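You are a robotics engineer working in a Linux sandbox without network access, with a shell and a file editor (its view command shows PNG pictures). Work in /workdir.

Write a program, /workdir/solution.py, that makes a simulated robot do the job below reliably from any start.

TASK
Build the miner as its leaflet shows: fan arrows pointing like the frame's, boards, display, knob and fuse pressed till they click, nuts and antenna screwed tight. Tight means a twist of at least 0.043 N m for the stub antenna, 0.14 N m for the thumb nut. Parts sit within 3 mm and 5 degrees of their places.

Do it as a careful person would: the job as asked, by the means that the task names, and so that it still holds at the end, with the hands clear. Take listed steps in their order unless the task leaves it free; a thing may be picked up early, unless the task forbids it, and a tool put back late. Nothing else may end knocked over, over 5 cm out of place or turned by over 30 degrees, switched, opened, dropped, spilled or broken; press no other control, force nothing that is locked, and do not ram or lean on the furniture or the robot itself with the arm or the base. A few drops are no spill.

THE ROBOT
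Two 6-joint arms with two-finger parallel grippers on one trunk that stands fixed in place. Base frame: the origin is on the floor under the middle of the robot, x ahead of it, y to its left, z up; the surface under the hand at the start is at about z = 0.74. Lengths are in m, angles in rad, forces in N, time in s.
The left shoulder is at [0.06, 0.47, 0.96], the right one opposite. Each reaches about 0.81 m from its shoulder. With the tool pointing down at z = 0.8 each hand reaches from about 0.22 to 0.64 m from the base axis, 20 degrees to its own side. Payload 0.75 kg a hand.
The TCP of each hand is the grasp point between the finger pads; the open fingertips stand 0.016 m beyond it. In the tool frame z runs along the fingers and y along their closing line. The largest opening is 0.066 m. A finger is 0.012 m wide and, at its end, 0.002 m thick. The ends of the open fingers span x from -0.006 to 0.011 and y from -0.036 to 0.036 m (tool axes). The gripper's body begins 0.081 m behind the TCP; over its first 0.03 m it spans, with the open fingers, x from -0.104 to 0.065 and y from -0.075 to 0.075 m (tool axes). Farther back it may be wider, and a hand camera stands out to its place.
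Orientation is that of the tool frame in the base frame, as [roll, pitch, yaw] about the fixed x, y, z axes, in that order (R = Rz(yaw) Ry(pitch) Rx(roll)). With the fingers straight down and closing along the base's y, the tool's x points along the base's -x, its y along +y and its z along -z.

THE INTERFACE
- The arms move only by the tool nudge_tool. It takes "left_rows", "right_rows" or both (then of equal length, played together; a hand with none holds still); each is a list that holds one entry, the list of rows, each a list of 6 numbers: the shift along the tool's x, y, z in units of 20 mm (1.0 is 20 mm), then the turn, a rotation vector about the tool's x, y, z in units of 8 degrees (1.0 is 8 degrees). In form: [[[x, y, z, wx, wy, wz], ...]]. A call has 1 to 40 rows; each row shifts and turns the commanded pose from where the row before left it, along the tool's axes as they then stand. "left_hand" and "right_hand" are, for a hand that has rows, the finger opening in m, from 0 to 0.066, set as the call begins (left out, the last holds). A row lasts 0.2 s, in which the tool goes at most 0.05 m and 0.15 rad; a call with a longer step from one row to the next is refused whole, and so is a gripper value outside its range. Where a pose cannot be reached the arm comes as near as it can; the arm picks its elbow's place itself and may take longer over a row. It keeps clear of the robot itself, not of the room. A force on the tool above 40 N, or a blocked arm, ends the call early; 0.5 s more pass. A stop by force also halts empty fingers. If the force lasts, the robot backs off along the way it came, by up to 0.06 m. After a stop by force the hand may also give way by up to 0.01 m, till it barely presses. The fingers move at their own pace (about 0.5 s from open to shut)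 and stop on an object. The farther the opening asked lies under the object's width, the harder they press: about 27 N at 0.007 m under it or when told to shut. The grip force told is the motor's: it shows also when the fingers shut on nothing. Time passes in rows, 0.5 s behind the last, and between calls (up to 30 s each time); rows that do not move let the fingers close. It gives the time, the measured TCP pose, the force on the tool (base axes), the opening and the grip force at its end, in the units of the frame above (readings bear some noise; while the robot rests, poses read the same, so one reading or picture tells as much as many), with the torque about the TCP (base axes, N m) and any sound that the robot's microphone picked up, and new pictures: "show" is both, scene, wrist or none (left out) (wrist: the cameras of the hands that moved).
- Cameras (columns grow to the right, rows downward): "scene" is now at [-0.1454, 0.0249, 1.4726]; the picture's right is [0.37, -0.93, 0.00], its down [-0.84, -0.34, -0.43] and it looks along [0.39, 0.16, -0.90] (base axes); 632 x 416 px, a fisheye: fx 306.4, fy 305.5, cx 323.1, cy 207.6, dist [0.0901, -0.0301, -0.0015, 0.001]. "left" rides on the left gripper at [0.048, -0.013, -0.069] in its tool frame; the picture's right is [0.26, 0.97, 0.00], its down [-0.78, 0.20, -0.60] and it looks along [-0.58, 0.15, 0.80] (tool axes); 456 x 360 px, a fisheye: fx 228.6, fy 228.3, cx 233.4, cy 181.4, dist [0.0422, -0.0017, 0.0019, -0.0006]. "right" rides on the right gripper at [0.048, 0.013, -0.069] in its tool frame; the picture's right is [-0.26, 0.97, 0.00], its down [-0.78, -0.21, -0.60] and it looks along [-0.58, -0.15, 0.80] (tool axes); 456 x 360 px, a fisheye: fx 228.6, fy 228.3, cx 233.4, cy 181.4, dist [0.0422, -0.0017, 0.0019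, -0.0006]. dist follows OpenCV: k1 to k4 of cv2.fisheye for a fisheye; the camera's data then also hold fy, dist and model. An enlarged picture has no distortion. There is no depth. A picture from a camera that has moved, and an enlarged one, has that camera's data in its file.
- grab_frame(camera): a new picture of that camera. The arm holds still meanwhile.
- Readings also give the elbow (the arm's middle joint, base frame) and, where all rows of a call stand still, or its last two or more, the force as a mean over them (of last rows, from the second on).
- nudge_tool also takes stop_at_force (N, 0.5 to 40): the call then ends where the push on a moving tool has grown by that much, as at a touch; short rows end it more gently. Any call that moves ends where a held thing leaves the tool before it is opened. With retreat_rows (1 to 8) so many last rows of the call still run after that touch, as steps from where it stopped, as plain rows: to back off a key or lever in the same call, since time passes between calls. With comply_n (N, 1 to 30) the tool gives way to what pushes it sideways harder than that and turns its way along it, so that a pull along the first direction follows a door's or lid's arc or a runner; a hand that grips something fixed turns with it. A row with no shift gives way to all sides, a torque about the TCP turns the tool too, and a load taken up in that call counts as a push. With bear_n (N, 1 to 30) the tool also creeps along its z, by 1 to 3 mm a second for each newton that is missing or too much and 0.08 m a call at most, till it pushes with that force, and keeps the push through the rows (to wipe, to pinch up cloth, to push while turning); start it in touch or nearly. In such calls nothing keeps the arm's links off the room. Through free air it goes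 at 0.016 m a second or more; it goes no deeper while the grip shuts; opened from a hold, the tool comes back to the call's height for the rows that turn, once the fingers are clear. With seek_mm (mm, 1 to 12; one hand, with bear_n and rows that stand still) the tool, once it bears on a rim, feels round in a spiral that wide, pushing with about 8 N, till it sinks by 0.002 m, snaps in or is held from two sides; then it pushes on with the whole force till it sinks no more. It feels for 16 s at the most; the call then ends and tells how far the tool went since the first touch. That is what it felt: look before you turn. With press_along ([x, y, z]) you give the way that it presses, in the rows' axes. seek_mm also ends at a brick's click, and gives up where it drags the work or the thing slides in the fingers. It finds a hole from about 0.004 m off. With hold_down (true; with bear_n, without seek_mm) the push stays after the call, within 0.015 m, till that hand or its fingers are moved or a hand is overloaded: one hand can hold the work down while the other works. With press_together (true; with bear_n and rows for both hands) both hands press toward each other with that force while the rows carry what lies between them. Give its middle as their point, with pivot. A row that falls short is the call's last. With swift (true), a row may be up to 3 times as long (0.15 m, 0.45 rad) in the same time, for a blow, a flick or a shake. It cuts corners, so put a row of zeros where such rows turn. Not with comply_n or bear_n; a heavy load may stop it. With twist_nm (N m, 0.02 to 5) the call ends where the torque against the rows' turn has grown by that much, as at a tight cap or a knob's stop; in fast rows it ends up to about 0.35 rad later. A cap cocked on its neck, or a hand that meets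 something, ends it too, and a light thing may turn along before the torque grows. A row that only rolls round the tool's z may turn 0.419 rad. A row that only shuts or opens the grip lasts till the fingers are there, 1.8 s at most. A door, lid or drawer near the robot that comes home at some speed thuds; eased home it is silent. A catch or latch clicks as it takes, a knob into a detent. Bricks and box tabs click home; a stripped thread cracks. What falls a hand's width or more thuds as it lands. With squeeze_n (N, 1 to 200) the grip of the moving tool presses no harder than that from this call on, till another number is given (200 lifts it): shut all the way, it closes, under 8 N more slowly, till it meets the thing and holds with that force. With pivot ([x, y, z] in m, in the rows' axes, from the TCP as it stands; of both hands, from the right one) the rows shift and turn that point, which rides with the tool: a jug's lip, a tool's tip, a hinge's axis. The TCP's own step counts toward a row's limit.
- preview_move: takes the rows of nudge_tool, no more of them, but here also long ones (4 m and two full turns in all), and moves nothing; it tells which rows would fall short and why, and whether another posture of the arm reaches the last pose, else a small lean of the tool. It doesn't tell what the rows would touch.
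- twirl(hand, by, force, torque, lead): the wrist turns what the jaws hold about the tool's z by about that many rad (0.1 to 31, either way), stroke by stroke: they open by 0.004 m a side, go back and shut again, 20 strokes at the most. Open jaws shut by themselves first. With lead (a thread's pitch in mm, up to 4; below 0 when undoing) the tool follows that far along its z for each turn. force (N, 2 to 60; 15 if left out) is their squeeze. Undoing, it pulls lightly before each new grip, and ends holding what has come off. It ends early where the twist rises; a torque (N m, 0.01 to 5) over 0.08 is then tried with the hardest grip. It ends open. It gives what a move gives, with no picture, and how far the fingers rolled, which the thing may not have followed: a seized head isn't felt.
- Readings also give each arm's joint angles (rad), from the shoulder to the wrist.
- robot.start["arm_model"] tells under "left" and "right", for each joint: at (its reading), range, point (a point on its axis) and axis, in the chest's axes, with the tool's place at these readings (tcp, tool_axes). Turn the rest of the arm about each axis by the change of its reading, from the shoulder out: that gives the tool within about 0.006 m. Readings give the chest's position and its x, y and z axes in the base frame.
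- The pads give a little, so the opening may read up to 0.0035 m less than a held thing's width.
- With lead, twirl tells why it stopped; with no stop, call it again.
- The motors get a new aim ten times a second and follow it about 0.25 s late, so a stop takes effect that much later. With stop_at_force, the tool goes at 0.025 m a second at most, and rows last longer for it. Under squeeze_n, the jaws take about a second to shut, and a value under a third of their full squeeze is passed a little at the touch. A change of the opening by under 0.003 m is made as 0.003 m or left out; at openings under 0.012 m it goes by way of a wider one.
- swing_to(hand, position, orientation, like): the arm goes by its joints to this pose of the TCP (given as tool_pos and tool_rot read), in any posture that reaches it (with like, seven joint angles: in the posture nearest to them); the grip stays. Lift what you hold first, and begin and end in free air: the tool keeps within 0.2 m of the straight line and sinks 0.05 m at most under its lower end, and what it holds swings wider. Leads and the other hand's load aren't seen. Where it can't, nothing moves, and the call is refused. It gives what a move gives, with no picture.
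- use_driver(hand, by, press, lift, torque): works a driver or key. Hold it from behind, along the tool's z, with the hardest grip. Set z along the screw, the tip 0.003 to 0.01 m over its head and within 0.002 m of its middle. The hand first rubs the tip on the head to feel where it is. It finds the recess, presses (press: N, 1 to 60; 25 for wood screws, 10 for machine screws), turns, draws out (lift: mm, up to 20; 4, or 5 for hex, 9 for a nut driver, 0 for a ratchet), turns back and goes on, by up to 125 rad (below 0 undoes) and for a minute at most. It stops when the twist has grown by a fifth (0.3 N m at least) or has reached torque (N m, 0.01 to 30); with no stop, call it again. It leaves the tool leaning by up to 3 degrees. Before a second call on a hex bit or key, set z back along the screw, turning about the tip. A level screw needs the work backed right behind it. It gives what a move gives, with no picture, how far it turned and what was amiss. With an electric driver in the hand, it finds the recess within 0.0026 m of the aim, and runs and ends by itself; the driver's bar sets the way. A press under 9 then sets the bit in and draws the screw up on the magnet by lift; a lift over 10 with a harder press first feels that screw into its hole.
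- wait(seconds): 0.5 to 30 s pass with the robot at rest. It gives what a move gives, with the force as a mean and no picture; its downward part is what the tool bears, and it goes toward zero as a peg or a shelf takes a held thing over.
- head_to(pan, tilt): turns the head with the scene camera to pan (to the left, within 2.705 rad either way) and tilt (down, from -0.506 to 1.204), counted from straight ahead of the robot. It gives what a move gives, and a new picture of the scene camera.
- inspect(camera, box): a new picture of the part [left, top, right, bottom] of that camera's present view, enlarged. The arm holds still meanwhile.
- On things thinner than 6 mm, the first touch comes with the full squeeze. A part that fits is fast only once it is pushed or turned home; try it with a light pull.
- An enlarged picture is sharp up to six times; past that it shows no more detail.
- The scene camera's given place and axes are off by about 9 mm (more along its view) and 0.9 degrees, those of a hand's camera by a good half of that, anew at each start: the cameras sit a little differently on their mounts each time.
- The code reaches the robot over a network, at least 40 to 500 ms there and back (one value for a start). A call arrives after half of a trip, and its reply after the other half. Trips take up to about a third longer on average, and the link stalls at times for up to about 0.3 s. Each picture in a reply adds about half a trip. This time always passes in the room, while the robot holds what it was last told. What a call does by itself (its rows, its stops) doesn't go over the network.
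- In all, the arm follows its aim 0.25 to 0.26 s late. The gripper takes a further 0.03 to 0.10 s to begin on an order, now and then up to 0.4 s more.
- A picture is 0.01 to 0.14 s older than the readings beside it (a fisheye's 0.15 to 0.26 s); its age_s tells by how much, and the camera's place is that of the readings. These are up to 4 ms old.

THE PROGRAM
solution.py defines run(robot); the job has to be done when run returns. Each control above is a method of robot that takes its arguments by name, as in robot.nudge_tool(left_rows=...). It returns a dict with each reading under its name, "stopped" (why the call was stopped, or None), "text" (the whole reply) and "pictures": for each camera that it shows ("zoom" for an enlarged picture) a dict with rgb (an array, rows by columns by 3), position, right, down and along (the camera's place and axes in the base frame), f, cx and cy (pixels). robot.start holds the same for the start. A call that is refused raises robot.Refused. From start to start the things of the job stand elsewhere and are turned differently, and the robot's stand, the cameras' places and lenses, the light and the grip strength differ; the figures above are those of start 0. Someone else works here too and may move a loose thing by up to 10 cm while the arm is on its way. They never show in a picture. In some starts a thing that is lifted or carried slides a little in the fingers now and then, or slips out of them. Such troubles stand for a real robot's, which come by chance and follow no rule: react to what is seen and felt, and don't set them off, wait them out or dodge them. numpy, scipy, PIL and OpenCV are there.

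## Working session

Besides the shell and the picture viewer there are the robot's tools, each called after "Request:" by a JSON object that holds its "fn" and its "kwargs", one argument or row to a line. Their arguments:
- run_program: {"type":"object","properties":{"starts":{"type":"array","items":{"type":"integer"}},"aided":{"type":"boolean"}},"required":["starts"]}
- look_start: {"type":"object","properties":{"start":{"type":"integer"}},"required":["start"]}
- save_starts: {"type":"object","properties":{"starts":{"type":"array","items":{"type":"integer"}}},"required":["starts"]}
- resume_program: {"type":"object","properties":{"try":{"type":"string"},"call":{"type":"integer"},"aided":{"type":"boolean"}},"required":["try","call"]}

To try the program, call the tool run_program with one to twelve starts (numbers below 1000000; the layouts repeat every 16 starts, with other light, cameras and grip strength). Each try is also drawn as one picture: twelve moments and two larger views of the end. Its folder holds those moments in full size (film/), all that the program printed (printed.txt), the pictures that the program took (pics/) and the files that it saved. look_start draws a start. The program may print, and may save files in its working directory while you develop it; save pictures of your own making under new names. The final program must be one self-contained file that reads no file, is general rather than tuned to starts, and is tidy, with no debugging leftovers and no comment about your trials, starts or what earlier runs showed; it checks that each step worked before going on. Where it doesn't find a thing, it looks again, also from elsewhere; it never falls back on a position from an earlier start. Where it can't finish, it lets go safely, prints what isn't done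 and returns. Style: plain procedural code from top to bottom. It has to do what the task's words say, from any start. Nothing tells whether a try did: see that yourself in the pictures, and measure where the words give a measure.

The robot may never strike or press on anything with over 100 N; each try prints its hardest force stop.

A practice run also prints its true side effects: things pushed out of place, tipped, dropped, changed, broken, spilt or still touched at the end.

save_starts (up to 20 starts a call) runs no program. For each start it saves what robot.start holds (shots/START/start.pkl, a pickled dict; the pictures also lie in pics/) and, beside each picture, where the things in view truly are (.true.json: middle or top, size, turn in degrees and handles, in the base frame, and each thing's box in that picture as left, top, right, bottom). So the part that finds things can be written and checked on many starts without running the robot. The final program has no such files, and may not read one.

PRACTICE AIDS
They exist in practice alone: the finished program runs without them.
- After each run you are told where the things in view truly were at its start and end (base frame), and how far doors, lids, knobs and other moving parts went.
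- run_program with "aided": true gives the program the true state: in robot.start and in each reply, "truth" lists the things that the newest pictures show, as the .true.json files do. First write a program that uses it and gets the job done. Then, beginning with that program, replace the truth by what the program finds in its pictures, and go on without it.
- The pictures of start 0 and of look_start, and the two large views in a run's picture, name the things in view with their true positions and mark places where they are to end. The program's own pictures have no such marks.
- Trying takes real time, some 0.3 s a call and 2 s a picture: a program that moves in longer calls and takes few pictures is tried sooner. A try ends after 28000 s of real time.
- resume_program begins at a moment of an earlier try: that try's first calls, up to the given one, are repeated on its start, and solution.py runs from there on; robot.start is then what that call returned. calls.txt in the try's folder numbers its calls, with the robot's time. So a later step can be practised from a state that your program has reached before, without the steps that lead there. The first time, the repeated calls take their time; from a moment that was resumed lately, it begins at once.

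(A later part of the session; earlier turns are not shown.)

```bash
cd /workdir; cat src/75_handle.py
```

```text
# ---------------------------------------------------------------- picking up and setting down

def look_at(job, arm, thing):
    """Where a loose thing is, by the camera of the hand that is over it."""
    k = thing.kind
    height, level = (1.5, 0.7) if thing.rack or on_table(k, thing.T) is not thing.T else (3.5, 6)
    shot, T = shoot(job, arm.eye, apply(thing.T, thing.model.outline), 9), thing.T
    for slack in (12, 4) if shot else ():
        item = sought(thing.model, T, spread((slack / 2, slack / 2, height), (level, level, slack / 2)), slack)
        locate(job, arm, [shot], [item], known_things(job, [thing]))
        T = item.T
        if slack < 5 and item.score > 0.33 + 0.1 * min(norm(item.step[:3]) / MM, 1):
            turned = T @ at(R=rz(np.pi))
            return turned if k.name == "fan" and fits_better(shot, k.model, T, turned, hands(job)) else T
    forget(job, thing)
    shot = shoot(job, arm.eye, thing.T[:3, 3], 120)
    if shot:
        add_missing(job, sort_colours(shot))
    raise Trouble("the %s is not where it was" % k.name)


def widest_opening(job, arm, T, width, most=20):
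    """How wide the fingers are best opened about a thing at the tool pose T."""
    scene = obstacles(job)
    openings = [min(o, 66) for o in np.linspace(width + most, least_opening(width), 5)]
    rooms = [distances(carried(T, hand_dots(arm.side, round(o))[0]), scene).min() for o in openings]
    return next(o for o, room in zip(openings, rooms) if room > min(4 * MM, max(rooms) - 0.3 * MM))


def way_out(T):
    """The direction nearest to straight up in which the fingers slide off a thing."""
    return unit(UP - T[2, 1] * T[:3, 1])


def descend(job, arm, T, way, opening):
    """Brings the open fingers round a thing to the tool pose T, after lining them up `way` millimetres before it."""
    tips = FINGERTIPS[:3, 3] + np.array([[-10, 0, 0], [10, 0, 0]]) * MM
    line(job, arm, shifted(T, (way + 10 * unit(way)) * MM), opening=opening)
    arm.bias = np.zeros(6)
    arrive(job, arm, shifted(T, way * MM), tips, 1.2)
    for k in range(3):
        glide(job, arm, posture(arm, moved(T, arm.bias)))
        aside, over = lack(arm, T, tips)
        log('    descend', k, round(over, 1), round(aside, 1))  #D
        if k == 2 or (aside < 1.6 and -1.2 < over < 0.9):
            return
        arm.bias = np.clip(arm.bias + 0.8 * gap(tool(arm), T), -MOST_BIAS, MOST_BIAS)
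        nudge(job, arm, way)


def sidle(job, arm, T):
    """Brings the widest opening round a flat thing that only just fits: one finger pushes it along as the other comes down."""
    def stage_at(aside, roll):
        return raised(T @ FINGERTIPS @ at(y=33 + aside, R=rx(roll * DEG)) @ at(y=-33) @ inv(FINGERTIPS), -0.6)

    descend(job, arm, stage_at(4, 6), 12 * UP, 66)
    for aside, roll in ((-3, 6), (-5, 3), (-7, 0)):
        line(job, arm, moved(stage_at(aside, roll), arm.bias), pace=1)


def shut_on(job, arm, k, g, T, way):
    """Shuts the fingers on a part that they should hold by grasp number g at the tool pose T, or backs away empty."""
    actual, opening = gap(pose(), inv(T) @ tool(arm)), arm.opening
    set_fingers(job, arm, 0)
    log('  gripped', k.name, round(arm.opening, 1), 'of', k.widths[g], arm.squeeze, mmdeg(actual))  #D
    if not max(k.widths[g] - 4.5, 0.35) < arm.opening < k.widths[g] + 1.5:
        let_go(job, arm, opening, way)
        raise Trouble("the fingers missed the %s" % k.name)
    arm.width, arm.grasp, arm.grip = k.widths[g], g, inv(k.grasps[g] @ moved(pose(), actual * (1, 0, 1, 0, 1, 0)))


def take_hold(job, plan):
    """Brings a hand to a loose thing and shuts the fingers on it."""
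    arm, thing, k = plan.arm, plan.thing, plan.thing.kind
    grasp, width, height, before = k.grasps[plan.grasp], k.widths[plan.grasp], clearance(thing), thing.T
    T = thing.T @ plan.start @ grasp
    over = posture(arm, shifted(T, height * MM * way_out(T)))
    make_way(job, arm, [over, posture(arm, T)])
    travel(job, arm, over, calm=True, opening=widest_opening(job, arm, true_tool(arm, over), width, 45))
    seen = look_at(job, arm, thing)
    shift = gap(before, seen)
    if thing.rack:
        move_group([thing.rack] + racked(job, thing.rack), shifted(thing.rack.T, shift[:3]))
    thing.T = on_table(k, seen)
    if len(k.turns) > 2:
        seen = pose(seen[:3, 3], exp_rot(np.cross(before[:3, 2], thing.T[:3, 2])) @ before[:3, :3])
    elif thing.rack:
        seen = pose(seen[:3, 3], rz(heading(seen)))
    elif not k.fine[plan.grasp]:
        seen = pose(seen[:3, 3], thing.T[:3, :3])
    T = seen @ plan.start @ grasp
    if norm(shift[3:]) > 45 * DEG or np.isinf(strain(arm, T)):
        raise Trouble("the %s lies otherwise than it seemed to" % k.name)
    skew = norm(np.cross(grasp[:3, 1], (plan.start @ grasp)[:3, 1])) * (len(k.turns) <= 2)
    if width > 63:
        sidle(job, arm, T)
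    else:
        descend(job, arm, T, (height - 15) * way_out(T), widest_opening(job, arm, shifted(T, (thing.T - seen)[:3, 3]), width + 24 * skew))
    shut_on(job, arm, k, plan.grasp, T, height * way_out(T))


def pick(job, plan):
    arm, thing = plan.arm, plan.thing
    arm.failed[thing.name, plan.grasp] += 1
    take_hold(job, plan)
    arm.failed[thing.name, plan.grasp] -= 1
    arm.held, thing.state, thing.rack = thing, "held", None
    lift_clear(job, arm, 38)


def lift_clear(job, arm, least):
    """Raises a hand straight up, by `least` millimetres or as much more as it takes to be free."""
    heights = np.arange(least, 125, 12)
    postures = posture(arm, raised(true_tool(arm, arm.goal), heights))
    room = np.where(leeway(arm, postures) > -0.05, np.minimum(arm_room(job, arm, postures), 9 * MM), -np.inf)
    if heights[room.argmax()]:
        line(job, arm, raised(true_tool(arm, arm.goal), heights[room.argmax()]), pace=6)


def draw_rack(job, plan, shift):
    """Slides a rack over the table by one of the parts that stand in it."""
    arm, rack = plan.arm, plan.thing.rack
    take_hold(job, plan)
    start = tool(arm)
    line(job, arm, shifted(true_tool(arm, arm.goal), shift), pace=2.5)
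    move_group([rack] + racked(job, rack), shifted(rack.T, (tool(arm) - start)[:3, 3]))
    let_go(job, arm, least_opening(arm.width), clearance(plan.thing))


def let_go(job, arm, opening, way):
    """Opens the fingers and takes them away: by the shift `way`, or by so many millimetres upward."""
    arm.held = None
    set_fingers(job, arm, opening, rows=3)
    line(job, arm, shifted(tool(arm), MM * (way if np.ndim(way) else way * way_out(tool(arm)))), pace=6)


def in_hand(arm, looseness=1):
    doubt = spread((2 * looseness, 1, 2 * looseness), (1, 3 * looseness, 1), tool(arm)[:3, :3])
    return sought(arm.held.model, tool(arm) @ arm.grip, doubt, 6 * looseness)


def set_down(job, plan):
    arm, thing, spot = plan.arm, plan.thing, plan.spot
    over = posture(arm, raised(spot, 28) @ inv(arm.grip))
    make_way(job, arm, [over, posture(arm, spot @ inv(arm.grip))])
    travel(job, arm, over, pace=1.0, calm=True)
    part = in_hand(arm)
    shots = [shoot(job, eye, apply(part.T, thing.model.outline)) for eye in (arm.eye, job.head)]
    locate(job, arm, [s for s in shots if s], [part])
    if part.score > 0.4:
        arm.grip = inv(tool(arm)) @ part.T
    T = spot @ inv(arm.grip)
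    sunk = max(0, (true_tool(arm, arm.goal) - tool(arm))[2, 3] / MM)
    line(job, arm, raised(T, 6 + sunk), raised(T, sunk - 4), pace=4)
    line(job, arm, raised(T, -3), pace=2)
    thing.T, thing.state = pose((*(tool(arm) @ arm.grip)[:2, 3], spot[2, 3]), spot[:3, :3]), "loose"
    let_go(job, arm, widest_opening(job, arm, T, arm.width, 14), clearance(thing))


def hand_over(job, plan):
    """Passes a part from the hand that holds it to the other one, in mid air."""
    giver, taker, thing, k = plan.arm, other(job, plan.arm), plan.thing, plan.thing.kind
    hold, height = plan.turned @ k.grasps[plan.next_grasp], clearance(thing)
    opening, offer = least_opening(k.widths[plan.next_grasp] + 5), posture(giver, plan.meeting @ inv(giver.grip))
    make_way(job, giver, [offer])
    travel(job, giver, offer, pace=1.0, calm=True)
    if not passes(job, taker, posture(taker, plan.meeting @ hold @ at(z=-height - 30)), calm=True, opening=opening + 20):
        raise Trouble("there is no free way for the %s arm" % taker.name)
    stage(job, 'meet')  #D
    for looseness, back in ((3, height), (1, None)):
        part = in_hand(giver, looseness)
        part.cov += spread(1.5, 0.5)
        shots = [shoot(job, eye, apply(part.T, k.model.outline), 14) for eye in (giver.eye, job.head, taker.eye)]
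        locate(job, taker, [s for s in shots if s], [part])
        if part.score < 0.35:
            raise Trouble("the %s is not seen in the hand" % k.name)
        giver.grip, T = inv(tool(giver)) @ part.T, part.T @ hold
        if back:
            line(job, taker, T @ at(z=-back), calm=True)
    descend(job, taker, T, (15 - height) * T[:3, 2], opening)
    shut_on(job, taker, k, plan.next_grasp, T, -height * T[:3, 2])
    taker.held = thing
    let_go(job, giver, least_opening(giver.width + 5), -40 * tool(giver)[:3, 2])
    passes(job, giver, PARKED)


def shove(job, plan):
    """Pushes a thing over the table. It has to be found again afterwards."""
    arm, over = plan.arm, posture(plan.arm, raised(plan.behind, 40))
    make_way(job, arm, [over, posture(arm, shifted(plan.behind, plan.shift))])
    travel(job, arm, over, opening=0)
    descend(job, arm, plan.behind, 15 * UP, 0)
    forget(job, plan.thing)
    line(job, arm, moved(shifted(plan.behind, plan.shift), arm.bias), pace=3)
    line(job, arm, shifted(plan.behind, 0.9 * plan.shift + 40 * MM * UP), pace=6)


# ---------------------------------------------------------------- fitting a part

def measure(job, work, part, slack):
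    """Looks at a part and at its seat with all three cameras. Gives the part's pose on the seat."""
    k, base = work.thing.kind, work.base
    mouth = raised(work.local @ work.seat, min(k.depth, max(0, (part.T - work.local @ work.seat)[2, 3] / MM)))
    points = np.vstack([apply(part.T, k.model.outline), apply(mouth, k.model.outline[::2])])
    shots = [shoot(job, eye, points, 26) for eye in (other(job, work.arm).eye, job.head, work.arm.eye)]
    others = [t for t in miner(job) if t is not work.thing]
    whole = model([s for t in others if t is base or t.kind.base == base.name for s in placed(t.model, inv(base.T) @ t.T)])
    around = [(t.model, t.T) for t in others if t is not base and t.kind.base != base.name]
    target = sought(whole, base.T, spread((slack / 3, slack / 3, 1), (0.3, 0.3, slack / 6)), slack)
    for _ in range(2):
        locate(job, work.arm, [s for s in shots if s], [part, target], around)
        if max(norm(item.step[:3]) / MM + norm(item.step[3:]) / DEG for item in (part, target)) < 2.5:
            break
        part.slack = target.slack = 3
    job.doubt = 4 if target.score > 0.36 else 10
    if target.score <= 0.36:
        raise Trouble("the %s is not where it was" % base.name)
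    move_group(miner(job), target.T @ inv(base.on_frame))
    work.local = target.T
    return inv(work.local @ work.seat) @ part.T


def measure_held(job, work):
    """Finds how the part sits in the hand, where it may have slid, and gives its pose on the seat."""
    arm, k = work.arm, work.thing.kind
    for looseness in (1, 3):
        part = in_hand(arm, looseness)
        placed_at = measure(job, work, part, job.doubt)
        if part.score > 0.5:
            break
    if part.score < 0.33:
        raise Trouble("the %s is not seen in the hand" % k.name)
    log('  grip change', mmdeg(gap(pose(), inv(tool(arm) @ arm.grip) @ part.T)), 'on seat', mmdeg(gap(pose(), placed_at)))  #D
    if len(k.turns) > 2:
        upright = (tool(arm) @ arm.grip)[:3, :3]
        turned = log_rot(upright.T @ part.T[:3, :3])
        part.T = pose(part.T[:3, 3], upright @ exp_rot(turned * (1, 1, 0) * (norm(turned[:2]) > 3 * DEG)))
    arm.grip = inv(tool(arm)) @ part.T
    return placed_at


def over_seat(work, mm):
    """The tool pose that holds the part so high over its seat."""
    return raised(work.local @ work.seat, mm) @ inv(work.arm.grip)


def pin_errors(k, placed_at):
    """How far the worst pin is beside its place, and how high the highest is over it, in millimetres."""
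    error = (apply(placed_at, k.pins) - k.pins) / MM
    return norm(error[:, :2]).max(), error[:, 2].max()


def has_entered(k, placed_at):
    aside, height = pin_errors(k, placed_at)
    log('  poked', aside, height - k.depth)  #D
    return aside < min(1.8, 0.2 + 0.8 * (k.depth - height)) and height < k.depth - 0.8


def dip_in(job, work, offset):
    """Lines the held part up over its seat and dips it in gently. Tells whether it is seen to have entered."""
    arm, k = work.arm, work.thing.kind
    gripping = k.push and k.depth < 20
    dip = 1.5 if gripping else 4.5 if k.depth > 20 else 3
    T = shifted(over_seat(work, k.depth + 2.5), offset)
    arrive(job, arm, T, apply(arm.grip, k.pins), 0.5)
    nudge(job, arm, ((T - tool(arm))[2, 3] / MM - 2.5 - dip) * UP)
    if gripping:
        bear(job, arm, arm.q, -9 * UP, rest=2)
    log('  poke', offset / MM, pin_errors(k, inv(work.local @ work.seat) @ tool(arm) @ arm.grip), arm.force)  #D
    return has_entered(k, measure_held(job, work))


def goes_home(job, work):
    """Takes a part that has entered down to its seat, unless it is screwed there. Tells whether it got there."""
    k = work.thing.kind
    if k.twist:
        return True
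    rest = lower(job, work, k.drop)
    return rest < 9 and press(job, work) if k.push else rest < 2.4


def insert(job, work):
    """Puts the held part in, feeling round for the place if it does not go in where it is seen to belong.

    If it enters but keeps stopping short, it is left there to be taken in another grasp."""
    arm, thing, k = work.arm, work.thing, work.thing.kind
    arm.bias, balks = np.zeros(6), 0
    for attempt, radius in enumerate((0, 0, 0, 0, 0.8, 0.8, 0.8, 1.2, 1.2, 1.5, 1.5)):
        entered = dip_in(job, work, radius * MM * rz(2.4 * attempt)[0])
        if entered and goes_home(job, work):
            return
        balks += entered
        if entered and balks > 1 and has_entered(k, measure_held(job, work)):
            thing.T, thing.state, thing.rack = work.base.T @ inv(work.local) @ tool(arm) @ arm.grip, "loose", miner(job)[0]
            let_go(job, arm, least_opening(arm.width), max(clearance(thing), 40))
            break
        line(job, arm, raised(true_tool(arm, arm.goal), (over_seat(work, k.depth + 7) - tool(arm))[2, 3] / MM), pace=5, calm=entered)
        if entered:
            measure_held(job, work)
    arm.failed[k.name, arm.grasp] += 3
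    raise Trouble("the %s does not go in" % k.name)


def lower(job, work, height):
    """Slides the held part down in its guides. Gives how much it lacks of being `height` over its seat."""
    arm = work.arm
    while True:
        left = (tool(arm) - over_seat(work, height))[2, 3] / MM
        step = min(left, 22)
        if left < 0.6:
            return left
        glide(job, arm, posture(arm, moved(over_seat(work, height + left - step - 0.5), arm.bias)))
        rest = (tool(arm) - over_seat(work, height))[2, 3] / MM
        log('  lower', round(left, 1), '->', round(rest, 1), mmdeg(gap(over_seat(work, height), tool(arm))), arm.force)  #D
        if step == left or rest > left - step + 5:
            return rest


def press(job, work):
    """Pushes down, harder and harder, till it clicks. Tells whether it has."""
    arm, q = work.arm, work.arm.q.copy()
    for force in np.arange(10, work.thing.kind.push + 1, 6):
        sunk = posture(arm, raised(true_tool(arm, q), (tool(arm) - true_tool(arm, q))[2, 3] / MM))
        stopped = bear(job, arm, sunk, -force * UP, rest=2)["stopped"]
        log('  press', force, mmdeg(gap(true_tool(arm, q), tool(arm))), arm.force, job.clicks > work.clicks)  #D
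        if stopped or job.clicks > work.clicks:
            break
    if arm.sure:
        arm.goal, arm.lead = posture(arm, raised(true_tool(arm, q), (tool(arm) - true_tool(arm, q))[2, 3] / MM)), np.zeros(6)
        bear(job, arm, arm.goal, 0 * UP)
    return job.clicks > work.clicks


def rolled(arm, q, angle):
    """The posture q with the wrist at `angle`, counted in the direction that tightens a thread."""
    return np.r_[q[:5], -arm.side * angle]


def hold_down(job, arm, work, busy):
    """Sets a hand's shut fingers on the deck, away from the seat, so that the miner cannot slide or turn.

    Tells whether there was room for that."""
    spots = [(x, y, 2) for x in (-76, -50, 0, 50, 76) for y in (-36, -12, 12)] + [(x, 30, 27.9) for x in (-26, 26)]
    spots = apply(work.local, np.array(spots) * MM)
    n, yaw, lean = (a.ravel() for a in np.meshgrid(range(len(spots)), np.arange(0, 360, 20) * DEG, np.arange(-45, 46, 15) * DEG))
    T = pose(spots[n] + 5 * MM * np.abs(np.sin(lean))[:, None] * UP, pointing_down(yaw, lean)) @ inv(FINGERTIPS)
    cost = np.maximum(strain(arm, T), strain(arm, raised(T, 30))) + (0.15 / norm(spots[n] - (work.local @ work.seat)[:3, 3])) ** 2
    away = norm((T @ at(z=-120))[:, :2, 3] - (work.local @ work.seat)[:2, 3])
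    order = [i for i in np.argsort(cost) if np.isfinite(cost[i]) and away[i] > 0.15]
    for first in range(0, len(order), 40):
        batch = T[order[first:first + 40]]
        room = arm_room(job, arm, posture(arm, raised(batch, 10)), 0, busy)
        for press_at in batch[room > 7 * MM][:2]:
            log('  hold down', (inv(work.local) @ press_at @ FINGERTIPS)[:3, 3] / MM, press_at[:3, 2], room.max() / MM, first)  #D
            set_fingers(job, arm, 0, rows=2)
            over = posture(arm, raised(press_at, 30))
            if passes(job, arm, over) or (passes(job, arm, PARKED) and passes(job, arm, over)):
                glide(job, arm, posture(arm, raised(press_at, 6)))
                glide(job, arm, posture(arm, raised(press_at, -2)))
                bear(job, arm, arm.q, -12 * UP)
                return True
    log('  NO HELPER')  #D
    passes(job, arm, PARKED)
    return False


def on_thread(work, place):
    """The pose of the part that is being screwed down, on the upright axis through `place`."""
    k = work.thing.kind
    return raised(pose((*place[:2, 3], (work.local @ work.seat)[2, 3])), max(k.run - work.turned, 0) * k.pitch / (2 * np.pi))


def round_thread(work, place, angle):
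    """The tool pose that holds that part with the wrist at `angle`."""
    yaw = heading(true_tool(work.arm, rolled(work.arm, work.arm.q, angle)))
    return on_thread(work, place) @ at(R=rz(yaw)) @ work.thing.kind.grasps[0]


def grip_again(job, work, angle):
    """Lets go of a part that is on its thread, turns the wrist back to `angle` and takes it again. Gives its pose."""
    arm, k = work.arm, work.thing.kind
    for attempt in range(3):
        part = sought(k.model, on_thread(work, tool(arm) @ arm.grip), spread((3, 3, 0.7 + attempt), 0.3), 8 + 4 * attempt)
        set_fingers(job, arm, arm.width + 16, rows=2)
        shots = [shoot(job, eye, apply(part.T, k.model.outline), 14) for eye in (arm.eye, job.head)[:attempt + 1]]
        locate(job, arm, [s for s in shots if s], [part])
        if part.score < 0.35:
            continue
        height = (part.T - work.local @ work.seat)[2, 3] / MM
        if height > 2:
            work.turned = min(work.turned, k.run - (height - 2) * 2 * np.pi / k.pitch)
        T = round_thread(work, part.T, angle)
        log('    nut off home', (part.T - work.local @ work.seat)[:3, 3] / MM)  #D
        glide(job, arm, posture(arm, moved(T, arm.bias)))
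        aside, over = lack(arm, T, FINGERTIPS[None, :3, 3])
        if aside > 1.5 or not -1.5 < over < 2:
            arrive(job, arm, T, FINGERTIPS[None, :3, 3], 1.2)
        set_fingers(job, arm, 0, rows=3)
        arm.grip = inv(k.grasps[0])
        if arm.opening > arm.width - 3:
            return part.T
    raise Trouble("the %s is not on its thread" % k.name)


def turn_on(job, work, place, step):
    """Turns the gripped part on by an angle, about the upright through `place`. Gives the twist that the wrist then feels."""
    arm = work.arm
    work.turned += step
    glide(job, arm, posture(arm, moved(raised(round_thread(work, place, step - arm.side * arm.goal[5]), -1), arm.bias)))
    log('    turned', round(work.turned, 1), arm.twist, arm.opening, arm.force)  #D
    return arm.twist


def spin_down(job, work):
    """Turns the part as far as the wrist goes or the thread surely runs free, and notes the twist of that."""
    step = min(STROKE + work.arm.side * work.arm.goal[5], work.thing.kind.run - 2 - work.turned)
    pieces = int(step / 2) + 1
    work.idle += [turn_on(job, work, work.local @ work.seat, step / pieces) for _ in range(pieces)]


def tighten(job, work, place):
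    """Turns the part on in a few short steps. Tells whether it has resisted, till the pads slipped round it or nearly so."""
    arm, twists = work.arm, []
    while len(twists) < 6 and arm.sure and arm.opening > arm.width - 2.4:
        twists.append(turn_on(job, work, place, 0.45))
        rise = np.interp(work.turned - work.thing.kind.run, (6, 16), (0.07, 0.02))
        if len(twists) > 2 and np.mean(twists[-3:]) > np.clip(np.median(work.idle), 0.04, 0.08) + rise:
            return True
    return False


def screw(job, work):
    """Turns a part down its thread till it has resisted the hardest grip twice running."""
    arm, k, helper = work.arm, work.thing.kind, other(job, work.arm)
    sweep = [rolled(arm, arm.q, angle) for angle in np.linspace(-STROKE, STROKE, 9)]
    make_way(job, arm, sweep)
    work.turned, work.idle, firm = 0.0, [0.05], 0
    arm.held = None
    lose(job, work.thing)
    spin_down(job, work)
    holding = hold_down(job, helper, work, sweep)
    stage(job, 'held', work)  #D
    for _ in range(30):
        if holding and not helper.sure:
            glide(job, helper, helper.goal)
            bear(job, helper, helper.q, -12 * UP)
        if work.turned < k.run - 2.4:
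            grip_again(job, work, -STROKE)
            spin_down(job, work)
        else:
            firm = firm + 1 if tighten(job, work, grip_again(job, work, -1.4)) else 0
        if firm == 2:
            break
    set_fingers(job, arm, arm.width + 16, rows=2)
    nudge(job, helper, 30 * UP)
    if firm < 2:
        raise Stuck("the %s does not get tight" % k.name)
    job.things.append(work.thing)


def leave_fitted(job, work):
    """Lets go of a part on its seat and looks whether it stays there."""
    arm, thing, k = work.arm, work.thing, work.thing.kind
    thing.T, thing.on_frame = work.base.T @ work.seat, work.base.on_frame @ work.seat
    thing.state, thing.place, thing.rack = "fitted", work.place, miner(job)[0]
    let_go(job, arm, widest_opening(job, arm, thing.T @ inv(arm.grip), arm.width, 12), max(clearance(thing), 40))
    top = k.pins * (1, 1, 0) + k.model.high * UP
    for slack in (7, 3):
        part = sought(k.model, work.local @ work.seat, spread(slack / 3, 2), slack)
        placed_at = measure(job, work, part, 10 if k.twist else 4)
        log('  FITTED' if slack > 3 else '  again', k.name, mmdeg(gap(pose(), placed_at)), round(part.score, 2))  #D
        off = norm(apply(placed_at, top) - top).max() / MM
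        if k.push or k.twist or (part.score > 0.45 and off < 3 + thing.refits):
            return
        if slack > 3:
            first = part
    if first.score > 0.45:
        thing.T, thing.state, thing.refits = first.T, "loose", thing.refits + 1
        raise Trouble("the %s does not sit right" % k.name)


def fit_part(job, plan):
    arm, thing, k = plan.arm, plan.thing, plan.thing.kind
    base = fitted(job, k.base)[0]
    work = Record(arm=arm, thing=thing, base=base, local=base.T, place=plan.place, seat=k.seats[plan.place] @ plan.turned)
    busy = [posture(arm, over_seat(work, mm)) for mm in (k.depth + 12, 0, k.depth / 2, k.depth + 40)]
    make_way(job, arm, busy)
    travel(job, arm, posture(arm, over_seat(work, k.depth + 30)), pace=1.0, rest=0)
    line(job, arm, over_seat(work, k.depth + 14), pace=5, calm=True)
    watch(job, other(job, arm), apply(raised(work.local @ work.seat, k.depth + 5), k.pins), busy)
    work.clicks = job.clicks
    stage(job, 'hover', work)  #D
    measure_held(job, work)
    insert(job, work)
    if k.twist:
        screw(job, work)
    leave_fitted(job, work)
```

```bash
cd /workdir; cat src/55_motion.py src/80_job.py; cat dev/t_jam.py; cat dev/hooks.py
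```

```text
# ---------------------------------------------------------------- talking to the robot

def read_pose(reply, name):
    return pose(reply[name + "_tool_pos"], Rotation.from_euler("xyz", reply[name + "_tool_rot"]).as_matrix())


def take_readings(job, reply):
    for arm in job.arms:
        told = np.delete(reply[arm.name + "_joint angles"], 2)
        solved = joints_for(arm.side, read_pose(reply, arm.name))
        arm.q = solved if np.abs(solved - told).max() < 1.0 * DEG else told
        arm.opening = reply[arm.name + "_opening"] / MM
        arm.squeeze = reply[arm.name + "_finger_force"]
        arm.force = np.array(reply[arm.name + "_contact_force"])
        arm.twist = reply[arm.name + "_torque"][2]


def call(job, control, **arguments):
    reply = getattr(job.robot, control)(**arguments)
    called(job, control, arguments, reply)  #D
    if control != "inspect":
        take_readings(job, reply)
        job.clicks += "snap" in reply["text"] or "click" in reply["text"]
        for arm in job.arms if reply["stopped"] else ():
            lose_aim(arm)
    return reply


def tool(arm):
    return true_tool(arm, arm.q)


def other(job, arm):
    return job.arms[arm is job.arms[0]]


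# ---------------------------------------------------------------- moving an arm

def on_grid(T):
    """A pose as the robot stores it, so that the commanded pose can be followed without drift."""
    angles = np.round(Rotation.from_matrix(T[:3, :3]).as_euler("xyz"), 3)
    return np.round(T[:3, 3], 4), angles


def aim_pose(arm, aim):
    p, angles = on_grid(tool_at(arm.side, aim))
    return pose(p, Rotation.from_euler("xyz", angles).as_matrix())


def rows_to(A, B):
    step = gap(A, B)
    n = int(max(norm(step[:3]) / 0.048, norm(step[3:]) / 0.145)) + 1
    rows = []
    for k in range(n):
        R = moved(A, step * k / n)[:3, :3]
        rows.append(np.r_[R.T @ step[:3] / 0.02, R.T @ step[3:] / (8 * DEG)] / n)
    return rows


def play(job, arm, aims, rest=1, opening=None, **options):
    """Commands the joint angles `aims`, a row each, and then stands still for `rest` rows."""
    rows = []
    for aim in aims:
        rows += rows_to(aim_pose(arm, arm.aim), aim_pose(arm, aim))
        arm.aim = aim
    rows += [np.zeros(6)] * rest
    if opening is not None:
        options[arm.name + "_hand"] = float(np.clip(opening, 0, 66)) * MM
    while rows:
        reply = call(job, "nudge_tool", **{arm.name + "_rows": [np.array(rows[:40]).tolist()]}, **options)
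        rows = rows[40:]
        if reply["stopped"]:
            break
    return reply


def lose_aim(arm):
    """After the robot has moved the command by itself, it is known only from the readings."""
    arm.goal, arm.lead, arm.sure = arm.q.copy(), np.zeros(6), False
    arm.aim = arm.goal - sag(arm.side, arm.goal)


def lead_to(arm, q):
    """The command for the next posture, which lies ahead of it by the joints' sag and friction."""
    arm.lead = np.clip(arm.lead + 3 * (q - arm.goal), -PLAY, PLAY)
    arm.goal = q
    return q - sag(arm.side, q) + arm.lead


def check_move(job, mover, reply):
    """Raises Trouble if a hand has lost its load, or if something has held up the arm that moved."""
    stop = reply["stopped"] or ""
    for arm in job.arms:
        if arm.held and (arm.opening < max(arm.width - 6, 0.35) or ("left the" in stop and "(%s" % other(job, arm).name not in stop)):
            thing, arm.held = arm.held, None
            lose(job, thing)
            raise Trouble("the %s has slipped from the %s hand" % (thing.name, arm.name))
    if (stop and "left the" not in stop) or norm((tool(mover) - true_tool(mover, mover.goal))[:3, 3]) > 30 * MM:
        lose_aim(mover)
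        raise Trouble("something is in the way of the %s arm" % mover.name)


def glide(job, arm, q):
    """Goes straight to a posture by the joints, which is exact and also makes the commanded pose known."""
    aim = lead_to(arm, q)
    p, angles = on_grid(tool_at(arm.side, aim))
    try:
        reply = call(job, "swing_to", hand=arm.name, position=p.tolist(), orientation=angles.tolist(),
                     like=np.insert(aim, 2, 0).tolist())
        if not reply["stopped"]:
            arm.aim, arm.sure = aim, True
    except job.robot.Refused as e:
        log('  REFUSED', e)  #D
        reply = play(job, arm, np.linspace(arm.aim, aim, int(np.abs(aim - arm.aim).max() / 0.13) + 2)[1:])
    check_move(job, arm, reply)


def follow(job, arm, path, calm=False, **options):
    """Takes the joints through a path of postures.

    With `calm` the command falls back at the end, so that the arm does not creep on while pictures are taken."""
    aims = [lead_to(arm, q) for q in path]
    if calm:
        aims += [aims[-1]] * 3 + [aims[-1] - 0.8 * arm.lead]
        arm.lead = 0.2 * arm.lead
    check_move(job, arm, play(job, arm, aims, **options))


def eased(n):
    t = np.arange(1, n + 1) / n
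    return t - 0.8 * np.sin(2 * np.pi * t) / (2 * np.pi)


def straight(arm, start, T, pace):
    """The postures of a straight line between two tool poses, about `pace` millimetres apart."""
    step = gap(start, T)
    n = int(max(norm(step[:3]) / (pace * MM), norm(step[3:]) / min(0.08, pace * DEG))) + 1
    return posture(arm, np.array([moved(start, t * step) for t in eased(n)]))


def line(job, arm, *stations, pace=8, **options):
    """Goes in straight lines through some tool poses."""
    path = np.vstack([straight(arm, A, B, pace) for A, B in zip((true_tool(arm, arm.goal), *stations), stations)])
    if leeway(arm, path).min() < -0.1:
        raise Trouble("a straight move leaves the arm's reach")
    follow(job, arm, path, **options)


def set_fingers(job, arm, opening, rows=4, **options):
    return play(job, arm, [], rest=rows, opening=opening, **options)


def nudge(job, arm, shift):
    glide(job, arm, posture(arm, shifted(true_tool(arm, arm.goal), shift * MM)))


def lack(arm, T, points):
    """How far some points of the tool are beside, and how far over, where they would be at the pose T, in millimetres."""
    error = (apply(tool(arm), points) - apply(T, points)) / MM
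    return norm(error[:, :2]).max(), error[:, 2].mean()


def arrive(job, arm, T, points, within):
    """Comes down to the tool pose T, again and again, till the readings put `points` where they belong.

    Each stroke turns every joint through its friction in the same way, so what it lacks repeats and can be learnt."""
    down = posture(arm, T) - posture(arm, raised(T, 9))
    way = np.where((down < -0.1 * DEG) & (np.arange(6) != 1), -1, 1)
    stroke = way * np.maximum(way * down, LEAST_STROKE)
    for k in range(10):
        q = posture(arm, moved(T, arm.bias))
        glide(job, arm, q - stroke)
        glide(job, arm, q)
        aside, over = lack(arm, T, points)
        log('    arrive', k, round(over, 1), round(aside, 1))  #D
        if aside < within * (1 + 0.1 * k) and abs(over) < 1.2:
            return
        if k and max(aside, over) > 12:
            raise Trouble("something is in the way of the %s hand" % arm.name)
        arm.bias = np.clip(arm.bias + max(1 / (k + 1), 0.3) * gap(tool(arm), T), -MOST_BIAS, MOST_BIAS)


def bear(job, arm, q, force, **options):
    """Commands the posture q and as much beyond it as the joints give way when the tool pushes with `force`."""
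    reached = tool_at(arm.side, q + np.vstack([np.zeros(6), 1e-5 * np.eye(6)]))
    tips = carried(reached, FINGERTIPS[None, :3, 3])[:, 0]
    torque = (tips[1:] - tips[0]) @ force / 1e-5
    aim = q - sag(arm.side, q) + torque / STIFFNESS + np.clip(torque / STIFFNESS, -PLAY, PLAY)
    return play(job, arm, arm.aim + eased(3)[:, None] * (aim - arm.aim), **options)

# ---------------------------------------------------------------- the job

COVERS = ("deck", "control board")


def carry_out(job, plan):
    if np.isinf(plan.cost):
        raise Trouble("no hand can take the part where it has to go")
    log('PLAN', plan.action.__name__, plan.thing.name, plan.arm.name, {k: v for k, v in vars(plan).items() if k in ('grasp', 'next_grasp', 'room')}, 'cost', round(plan.cost, 1), plan.thing.T[:2, 3], [getattr(plan, k)[:3, 3] for k in ('spot', 'meeting') if hasattr(plan, k)])  #D
    job.surveyed = False
    if plan.thing.state == "loose" and plan.action is not shove:
        pick(job, plan)
    plan.action(job, plan)


def lying_on(job, thing):
    above = apply(thing.T, thing.kind.dots) + np.arange(2, 30, 3)[:, None, None] * MM * UP
    return [t for name in COVERS for t in loose(job, name)
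            if t is not thing and thing.name != "deck" and distances(above, [(t.model, t.T)]).min() < 1 * MM]


def hindrances(job, name):
    """The loose parts that may hide or hem in the parts of this sort, the likeliest first."""
    if not loose(job, name):
        return [t for cover_name in COVERS for t in loose(job, cover_name) if on_table(t.kind, t.T) is t.T]
    dots = np.vstack([apply(t.T, t.kind.dots) for t in loose(job, name)])
    movable = [t for t in job.things if t.state == "loose" and t.name != name and t.kind and t.kind.rests]
    gaps = [distances(dots, [(t.model, t.T)]).min() for t in movable]
    return [t for part in loose(job, name) for t in lying_on(job, part)] + [movable[i] for i in np.argsort(gaps) if gaps[i] < 45 * MM]


def next_plan(job, name):
    """The next move toward fitting a part of this sort. Any move but the fitting itself needs a fresh survey of the table."""
    for held in [arm.held for arm in job.arms if arm.held]:
        plan = best_plan(job, [held]) if held.name == name else NO_PLAN
        return aside_plan(job, held) if np.isinf(plan.cost) else plan
    if not loose(job, name) and job.surveyed:
        look_around(job, name)
    for fan in [t for t in loose(job, name) if t.name == "fan" and t.tumbled]:
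        find_arrow(job, fan)
    free = [t for t in loose(job, name) if t.rack is miner(job)[0]] or [t for t in loose(job, name) if not lying_on(job, t)]
    plan = best_plan(job, free) if job.surveyed else cheapest(direct_plan(job, thing) for thing in free)
    if not job.surveyed and plan.cost > FERRY_COST:
        survey(job)
        return next_plan(job, name)
    for thing in hindrances(job, name) + free:
        if np.isinf(plan.cost):
            plan = aside_plan(job, thing, [(thing.model, thing.T)])
    if np.isinf(plan.cost):
        plan = cheapest(shove_plan(job, thing) for thing in free if not thing.rack)
    if np.isinf(plan.cost):
        job.lost.append(name)
        raise Trouble(("no hand can take the %s to its place" if loose(job, name) else "a %s is not to be found") % name)
    return plan


def free_racks(job):
    """Draws a rack away from the robot's stand if the fingers could not get at all that is in it."""
    for rack in [t for t in racks(job) if len(racked(job, t)) > 1]:
        parts = racked(job, rack)
        lacks = STAND.high[0] + 37 * MM - min(t.T[0, 3] for t in parts)
        if lacks > 0:
            shifts = min(lacks + 6 * MM, 32 * MM) * np.array([(1, y, 0) for y in (0, 0.5, -0.5, 0.9, -0.9)])
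            room = footprint_room(table_map(obstacles(job, [rack] + parts)[1:]), rack.model, shifted(rack.T, shifts))
            plan = easiest_pick(job, max(parts, key=lambda t: t.T[0, 3]))
            log('DRAW', rack.name, shifts[np.minimum(room, 10 * MM).argmax()] / MM, room / MM)  #D
            draw_rack(job, plan, shifts[np.minimum(room, 10 * MM).argmax()])


def find_frame(job):
    for held in [arm.held for arm in job.arms if arm.held]:
        carry_out(job, aside_plan(job, held))
    if not job.surveyed:
        survey(job)
    look_around(job, "frame")
    if lacking(job, "frame"):
        raise Trouble("the frame is not to be found")
    return loose(job, "frame")[0]


def get_ready(job):
    """Learns the errors of arms and cameras, and then takes stock of the table."""
    for arm in sorted(job.arms, key=lambda a: -a.side * tool(a)[1, 3]):
        glide(job, arm, PARKED)
    frame = find_frame(job)
    for arm in job.arms:
        sight_fingers(job, arm)
    learn_errors(job, frame, 9)
    job.things = [frame]
    survey(job)
    for name in RACKED:
        look_around(job, name)
    stage(job, 'ready')  #D


def set_up_frame(job):
    """Brings the frame to where both hands reach it, first clearing that place."""
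    frame = find_frame(job)
    free_racks(job)
    place, done = work_place(job, frame), []
    for thing in [t for part in place.first for t in lying_on(job, part) + [part]]:
        if not any(thing is t for t in done):
            carry_out(job, aside_plan(job, thing, [(MINER, place.T)]))
            done.append(thing)
    if place.new:
        carry_out(job, ferry_plan(job, frame, place.T[None], lambda spots, scene: np.zeros(1)))
    if norm((frame.T - landmark(job, job.mark))[:3, 3]) > 20 * MM:
        learn_errors(job, frame, 4)
    frame.state = "fitted"
    stage(job, 'frame')  #D


def fit_all(job, k):
    for _ in range(16):
        if not free_seats(job, k):
            return
        carry_out(job, next_plan(job, k.name))
        stage(job, k.name.replace(' ', ''))  #D
    raise Stuck("no hand can take the %s to its place" % k.name)


def get_clear(job):
    """Takes the hands up from whatever they are at, opening those that pinch something without carrying it."""
    for arm in job.arms:
        if not arm.held and arm.squeeze > 5 and arm.opening > 0.35:
            set_fingers(job, arm, arm.opening + 10, rows=3)
        if not arm.sure:
            glide(job, arm, arm.goal)
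        lift_clear(job, arm, 0)


def persevere(job, step, *arguments):
    """Does a step of the job. After each mishap it gets clear, takes a fresh look at the table and goes on from there."""
    for attempt in range(7):
        try:
            if attempt:
                get_clear(job)
                survey(job)
            return step(job, *arguments)
        except Trouble as trouble:
            job.trouble = str(trouble)
            log('TROUBLE', trouble); stage(job, 'trouble')  #D
    raise Stuck(job.trouble)


def withdraw(job):
    """Sets down what the hands hold and parks them. If there is no way to do that, they just open."""
    try:
        get_clear(job)
        for held in [arm.held for arm in job.arms if arm.held]:
            carry_out(job, aside_plan(job, held))
        park(job)
    except (Trouble, job.robot.Refused):
        for arm in job.arms:
            set_fingers(job, arm, arm.opening + 12)


def run(robot):
    job = new_job(robot)
    try:
        persevere(job, get_ready)
        persevere(job, set_up_frame)
        for k in list(KINDS.values())[1:]:
            persevere(job, fit_all, k)
    except (Stuck, robot.Refused) as reason:
        print("Stopped:", reason)
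        log('STUCK', reason)  #D
    withdraw(job)
    undone = ["%s (%d)" % (k.name, len(free_seats(job, k))) for k in KINDS.values() if free_seats(job, k)]
    print("Not fitted: " + ", ".join(undone) if undone else "The miner is built.")

def snap_all(job, name, point, arm):
    ims = [shoot(job, eye, point, 60) for eye in (job.head, arm.eye)]
    NPIC[0] += 1; cv2.imwrite(f'x{NPIC[0]:03d}_{name}.jpg', np.hstack([cv2.resize(gam(s.rgb), (500, 500)) for s in ims if s])[..., ::-1])

def run(robot):
    job = restore(robot, '075_start124/cp_0078*')
    fuse, holder = loose(job, 'fuse')[0], loose(job, 'holder')[0]
    plan = easiest_pick(job, fuse); arm = plan.arm; helper = other(job, arm)
    take_hold(job, plan)
    rel = inv(holder.T) @ true_tool(arm, arm.goal)
    lift_clear(job, arm, 50)
    forget(job, holder); forget(job, fuse)
    best = None
    for yaw in range(0, 360, 15):
        S = at(285, -75, 740, rz(yaw * DEG)); T = S @ rel
        if np.isinf(strain(arm, T)) or footprint_room(table_map(obstacles(job)), HOLDER, S[None])[0] < 5 * MM: continue
        busy = [posture(arm, T), posture(arm, raised(T, 25))]
        spots = apply(S, np.array([(x, y, 3) for x in (-24, -12, 0, 12, 24) for y in (-34, -20, -10, 0, 10)]) * MM)
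        n, yw, lean = (a.ravel() for a in np.meshgrid(range(len(spots)), np.arange(0, 360, 20) * DEG, np.arange(-60, 61, 15) * DEG))
        P = pose(spots[n] + 5 * MM * np.abs(np.sin(lean))[:, None] * UP, pointing_down(yw, lean)) @ inv(FINGERTIPS)
        cost = strain(helper, P) + norm(spots[n] - apply(S, np.array([0, -34, 3]) * MM)) / (5 * MM)
        ok = np.flatnonzero(np.isfinite(cost))
        if not len(ok): continue
        bodies = [b for q in busy for b in arm_bodies(arm, q)]
        dots, extra = hand_dots(helper.side, 0)
        room = np.minimum((distances(carried(raised(P[ok], 2), dots), bodies) - extra).min(-1) - 10 * MM, hand_room(helper, raised(P[ok], 3), 0, obstacles(job) + [(HOLDER, S)]))
        cost = np.where(room > 0, cost[ok], np.inf)
        if np.isfinite(cost.min()) and (best is None or cost.min() < best[0]): best = cost.min(), S, P[ok[cost.argmin()]]
    c, S, P = best; T = S @ rel
    log('GO plan', c, heading(S) / DEG, (inv(S) @ P @ FINGERTIPS)[:3, 3] / MM, P[:3, 2])
    travel(job, arm, posture(arm, raised(T, 50)))
    line(job, arm, raised(T, -1), pace=4, calm=True)
    holder.T = S
    def look(tag):
        part = sought(HOLDER, holder.T, spread((4, 4, 15), (15, 6, 4)), 25)
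        shots = [shoot(job, eye, apply(holder.T, HOLDER.outline), 25) for eye in (job.head, arm.eye, helper.eye)]
        for slack in (25, 6):
            part.slack = slack; locate(job, arm, [s for s in shots if s], [part])
        log('GO', tag, 'holder', mmdeg(gap(pose(), inv(holder.T) @ part.T)), round(part.score, 2), 'hand', mmdeg(gap(T, tool(arm)))[:3], arm.force, helper.force, arm.opening)
        return part.T
    set_fingers(job, helper, 0)
    glide(job, helper, posture(helper, P @ at(z=-90)))
    P = look('down') @ inv(S) @ P
    line(job, helper, raised(P, 8)); glide(job, helper, posture(helper, raised(P, -2)))
    bear(job, helper, helper.q, -25 * UP)
    stage(job, 'pressed'); look('pressed')
    for up in (8, 16, 24, 32):
        line(job, arm, raised(T, up), pace=2); look(up)
run = guarded(run)

# ======== development aids (not part of the final program)
import pickle, time, os, sys
np.set_printoptions(precision=2, suppress=True, linewidth=220)
LOG = open('log.txt', 'w', buffering=1); T_REAL = time.time(); NPIC = [0]
def log(*a): print(f'[{time.time()-T_REAL:4.0f}]', *a, file=LOG)
def mmdeg(s): return np.r_[s[:3] / MM, s[3:] / DEG].round(2)
def called(job, control, arguments, reply):
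    job.calls = getattr(job, 'calls', 0) + 1; job.reply = reply
    extra = [l for l in reply['text'].split('\n') if l and not l.startswith(("stops so far", "clock", 'left_', 'right_', 'chest', 'head', 'left joints', 'right joints'))]
    if 'left the' in (reply['stopped'] or ''): log('  HAND at', [(a.name, tool(a)[:3, 3].round(3), round(a.opening, 1), a.held and a.held.name, a.held and a.held.T[:3, 3].round(3)) for a in job.arms if a.name in reply['stopped']])
    if (reply['stopped'] or extra) and control not in ('inspect', 'head_to'): log('  call', job.calls, control, reply['stopped'], ' | '.join(e for e in extra if e[-25:] not in (reply['stopped'] or ''))[:300])
def checkpoint(job, name):
    d = {k: v for k, v in vars(job).items() if k not in ('robot', 'reply')}
    pickle.dump(d, open(f'cp_{name}.pkl', 'wb')); log('checkpoint', name, 'call', job.calls)
def restore(robot, path):
    job = Record(**pickle.load(open(path, 'rb'))); job.robot = robot; take_readings(job, robot.start); return job
def gam(im, g=0.65): return (255 * (im / 255.) ** g).astype(np.uint8)
def overlay(shot, items, k=2, others=()):
    im = cv2.resize(gam(shot.rgb), None, fx=k, fy=k, interpolation=cv2.INTER_CUBIC)
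    for n, (m, T) in enumerate(items):
        e = edge_samples(m, T, shot, [x for j, x in enumerate(items) if j != n] + list(others), 700)
        for u, v in (e.uv + 0.5) * k - 0.5: cv2.circle(im, (int(round(u * 16)), int(round(v * 16))), 9, [(255, 0, 255), (0, 255, 255), (255, 0, 0), (0, 80, 255)][n % 4], -1, cv2.LINE_AA, 4)
    return im
def show(name, shot, items=(), others=()):
    if shot is None: return
    NPIC[0] += 1; cv2.imwrite(f'o{NPIC[0]:03d}_{name}.jpg', overlay(shot, items, 1.5, others)[..., ::-1])
def keep(name, shot, **kw):
    if shot is None: return
    NPIC[0] += 1
    pickle.dump(dict(picture=dict(rgb=shot.rgb, f=shot.f, cx=shot.centre[0], cy=shot.centre[1]), T=shot.T, eye=shot.eye.name, **kw), open(f's{NPIC[0]:03d}_{name}.pkl', 'wb'))
TRACE=[]
def trace(job, arm, *a):
    TRACE.append((arm.name, arm.q.copy(), arm.aim.copy(), *a))
def dump_trace(): pickle.dump(TRACE, open('trace.pkl','wb'))
def true_things(job, layout=0):
    tr=pickle.load(open('/workdir/dev/truth.pkl','rb'))[layout]
    out=[(t['name'],pose((*t['centre'][:2],t['foot_top_z'][0]),rz(t['yaw']*DEG))) for t in tr]
    A=landmark(job,0)@inv(out[0][1])
    return [(n,A@T) for n,T in out]
def log_locate(job, shots, items, terms, around):
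    for j, it in enumerate(items):
        log('    locate', j, mmdeg(it.step), ' '.join(f'{s.eye.name[0]}:{t.found.score:.2f}/{t.found.count}/w{t.weight:.1f}' for s, t in zip(shots, terms[j::len(items)])))
    ims=[]
    for k, s in enumerate(shots):
        ims.append(overlay(s, [(t.item.model, t.found.T) for t in terms[k*len(items):(k+1)*len(items)]], 632 / s.size[0], list(around) + hands(job)))
    NPIC[0] += 1; cv2.imwrite(f'o{NPIC[0]:03d}_c{job.calls}.jpg', np.hstack(ims)[..., ::-1])
    pickle.dump(dict(shots=[dict(picture=dict(rgb=s.rgb, f=s.f, cx=s.centre[0], cy=s.centre[1]), T=s.T, eye=s.eye.name) for s in shots],
        items=[(NAME_OF.get(len(i.model.corners)), i.T, i.step) for i in items], around=[(NAME_OF.get(len(m.corners)), T) for m, T in around], hands=[(a.side, a.opening, tool(a)) for a in job.arms]), open(f's{NPIC[0]:03d}.pkl', 'wb'))
NAME_OF={len(k.model.corners):k.name for k in KINDS.values()}
def stage(job, name, work=None):
    job.work = work; checkpoint(job, f'{job.calls:04d}_{name}')
def restore(robot, path):
    job = Record(**pickle.load(open(glob.glob('/workdir/runs/'+path)[0], 'rb'))); job.robot = robot; take_readings(job, robot.start)
    for t in job.things:
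        if t.kind: t.kind = KINDS[t.name]; t.model = t.kind.model
    return job
import glob
def guarded(f):
    def run(robot):
        try: f(robot)
        except Exception:
            import traceback; t = traceback.format_exc().split('\n'); log('ERROR', ' < '.join(l.strip().split(', ',1)[1] for l in t[::-1] if l.startswith('  File')), '::', t[-2]); print(t[-2])
    return run
def log_survey(job, shot):
    log('  survey lacking', [n for n in LOOKS if lacking(job, n)], 'scenery', len(job.scenery), 'strange', len(job.strange), 'blind', len(job.blind))
    NPIC[0] += 1; im = overlay(shot, known_things(job), 1)
    for m, T in job.scenery:
        for a, b in zip(pixels(shot, apply(T, m.starts)), pixels(shot, apply(T, m.ends))): cv2.line(im, tuple(map(int, a)), tuple(map(int, b)), (255, 255, 0), 2)
    for p in pixels(shot, job.blind): cv2.circle(im, tuple(map(int, p)), 3, (255, 255, 255), -1)
    cv2.imwrite(f'o{NPIC[0]:03d}_survey.jpg', (im[130:880, 200:2200] if shot.size[0] > 1000 else im)[..., ::-1])
    cv2.imwrite(f'p{NPIC[0]:03d}.jpg', shot.rgb[..., ::-1], [cv2.IMWRITE_JPEG_QUALITY, 97]); pickle.dump(dict(f=shot.f, cx=shot.centre[0], cy=shot.centre[1], T=shot.T), open(f'p{NPIC[0]:03d}.pkl', 'wb'))
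```

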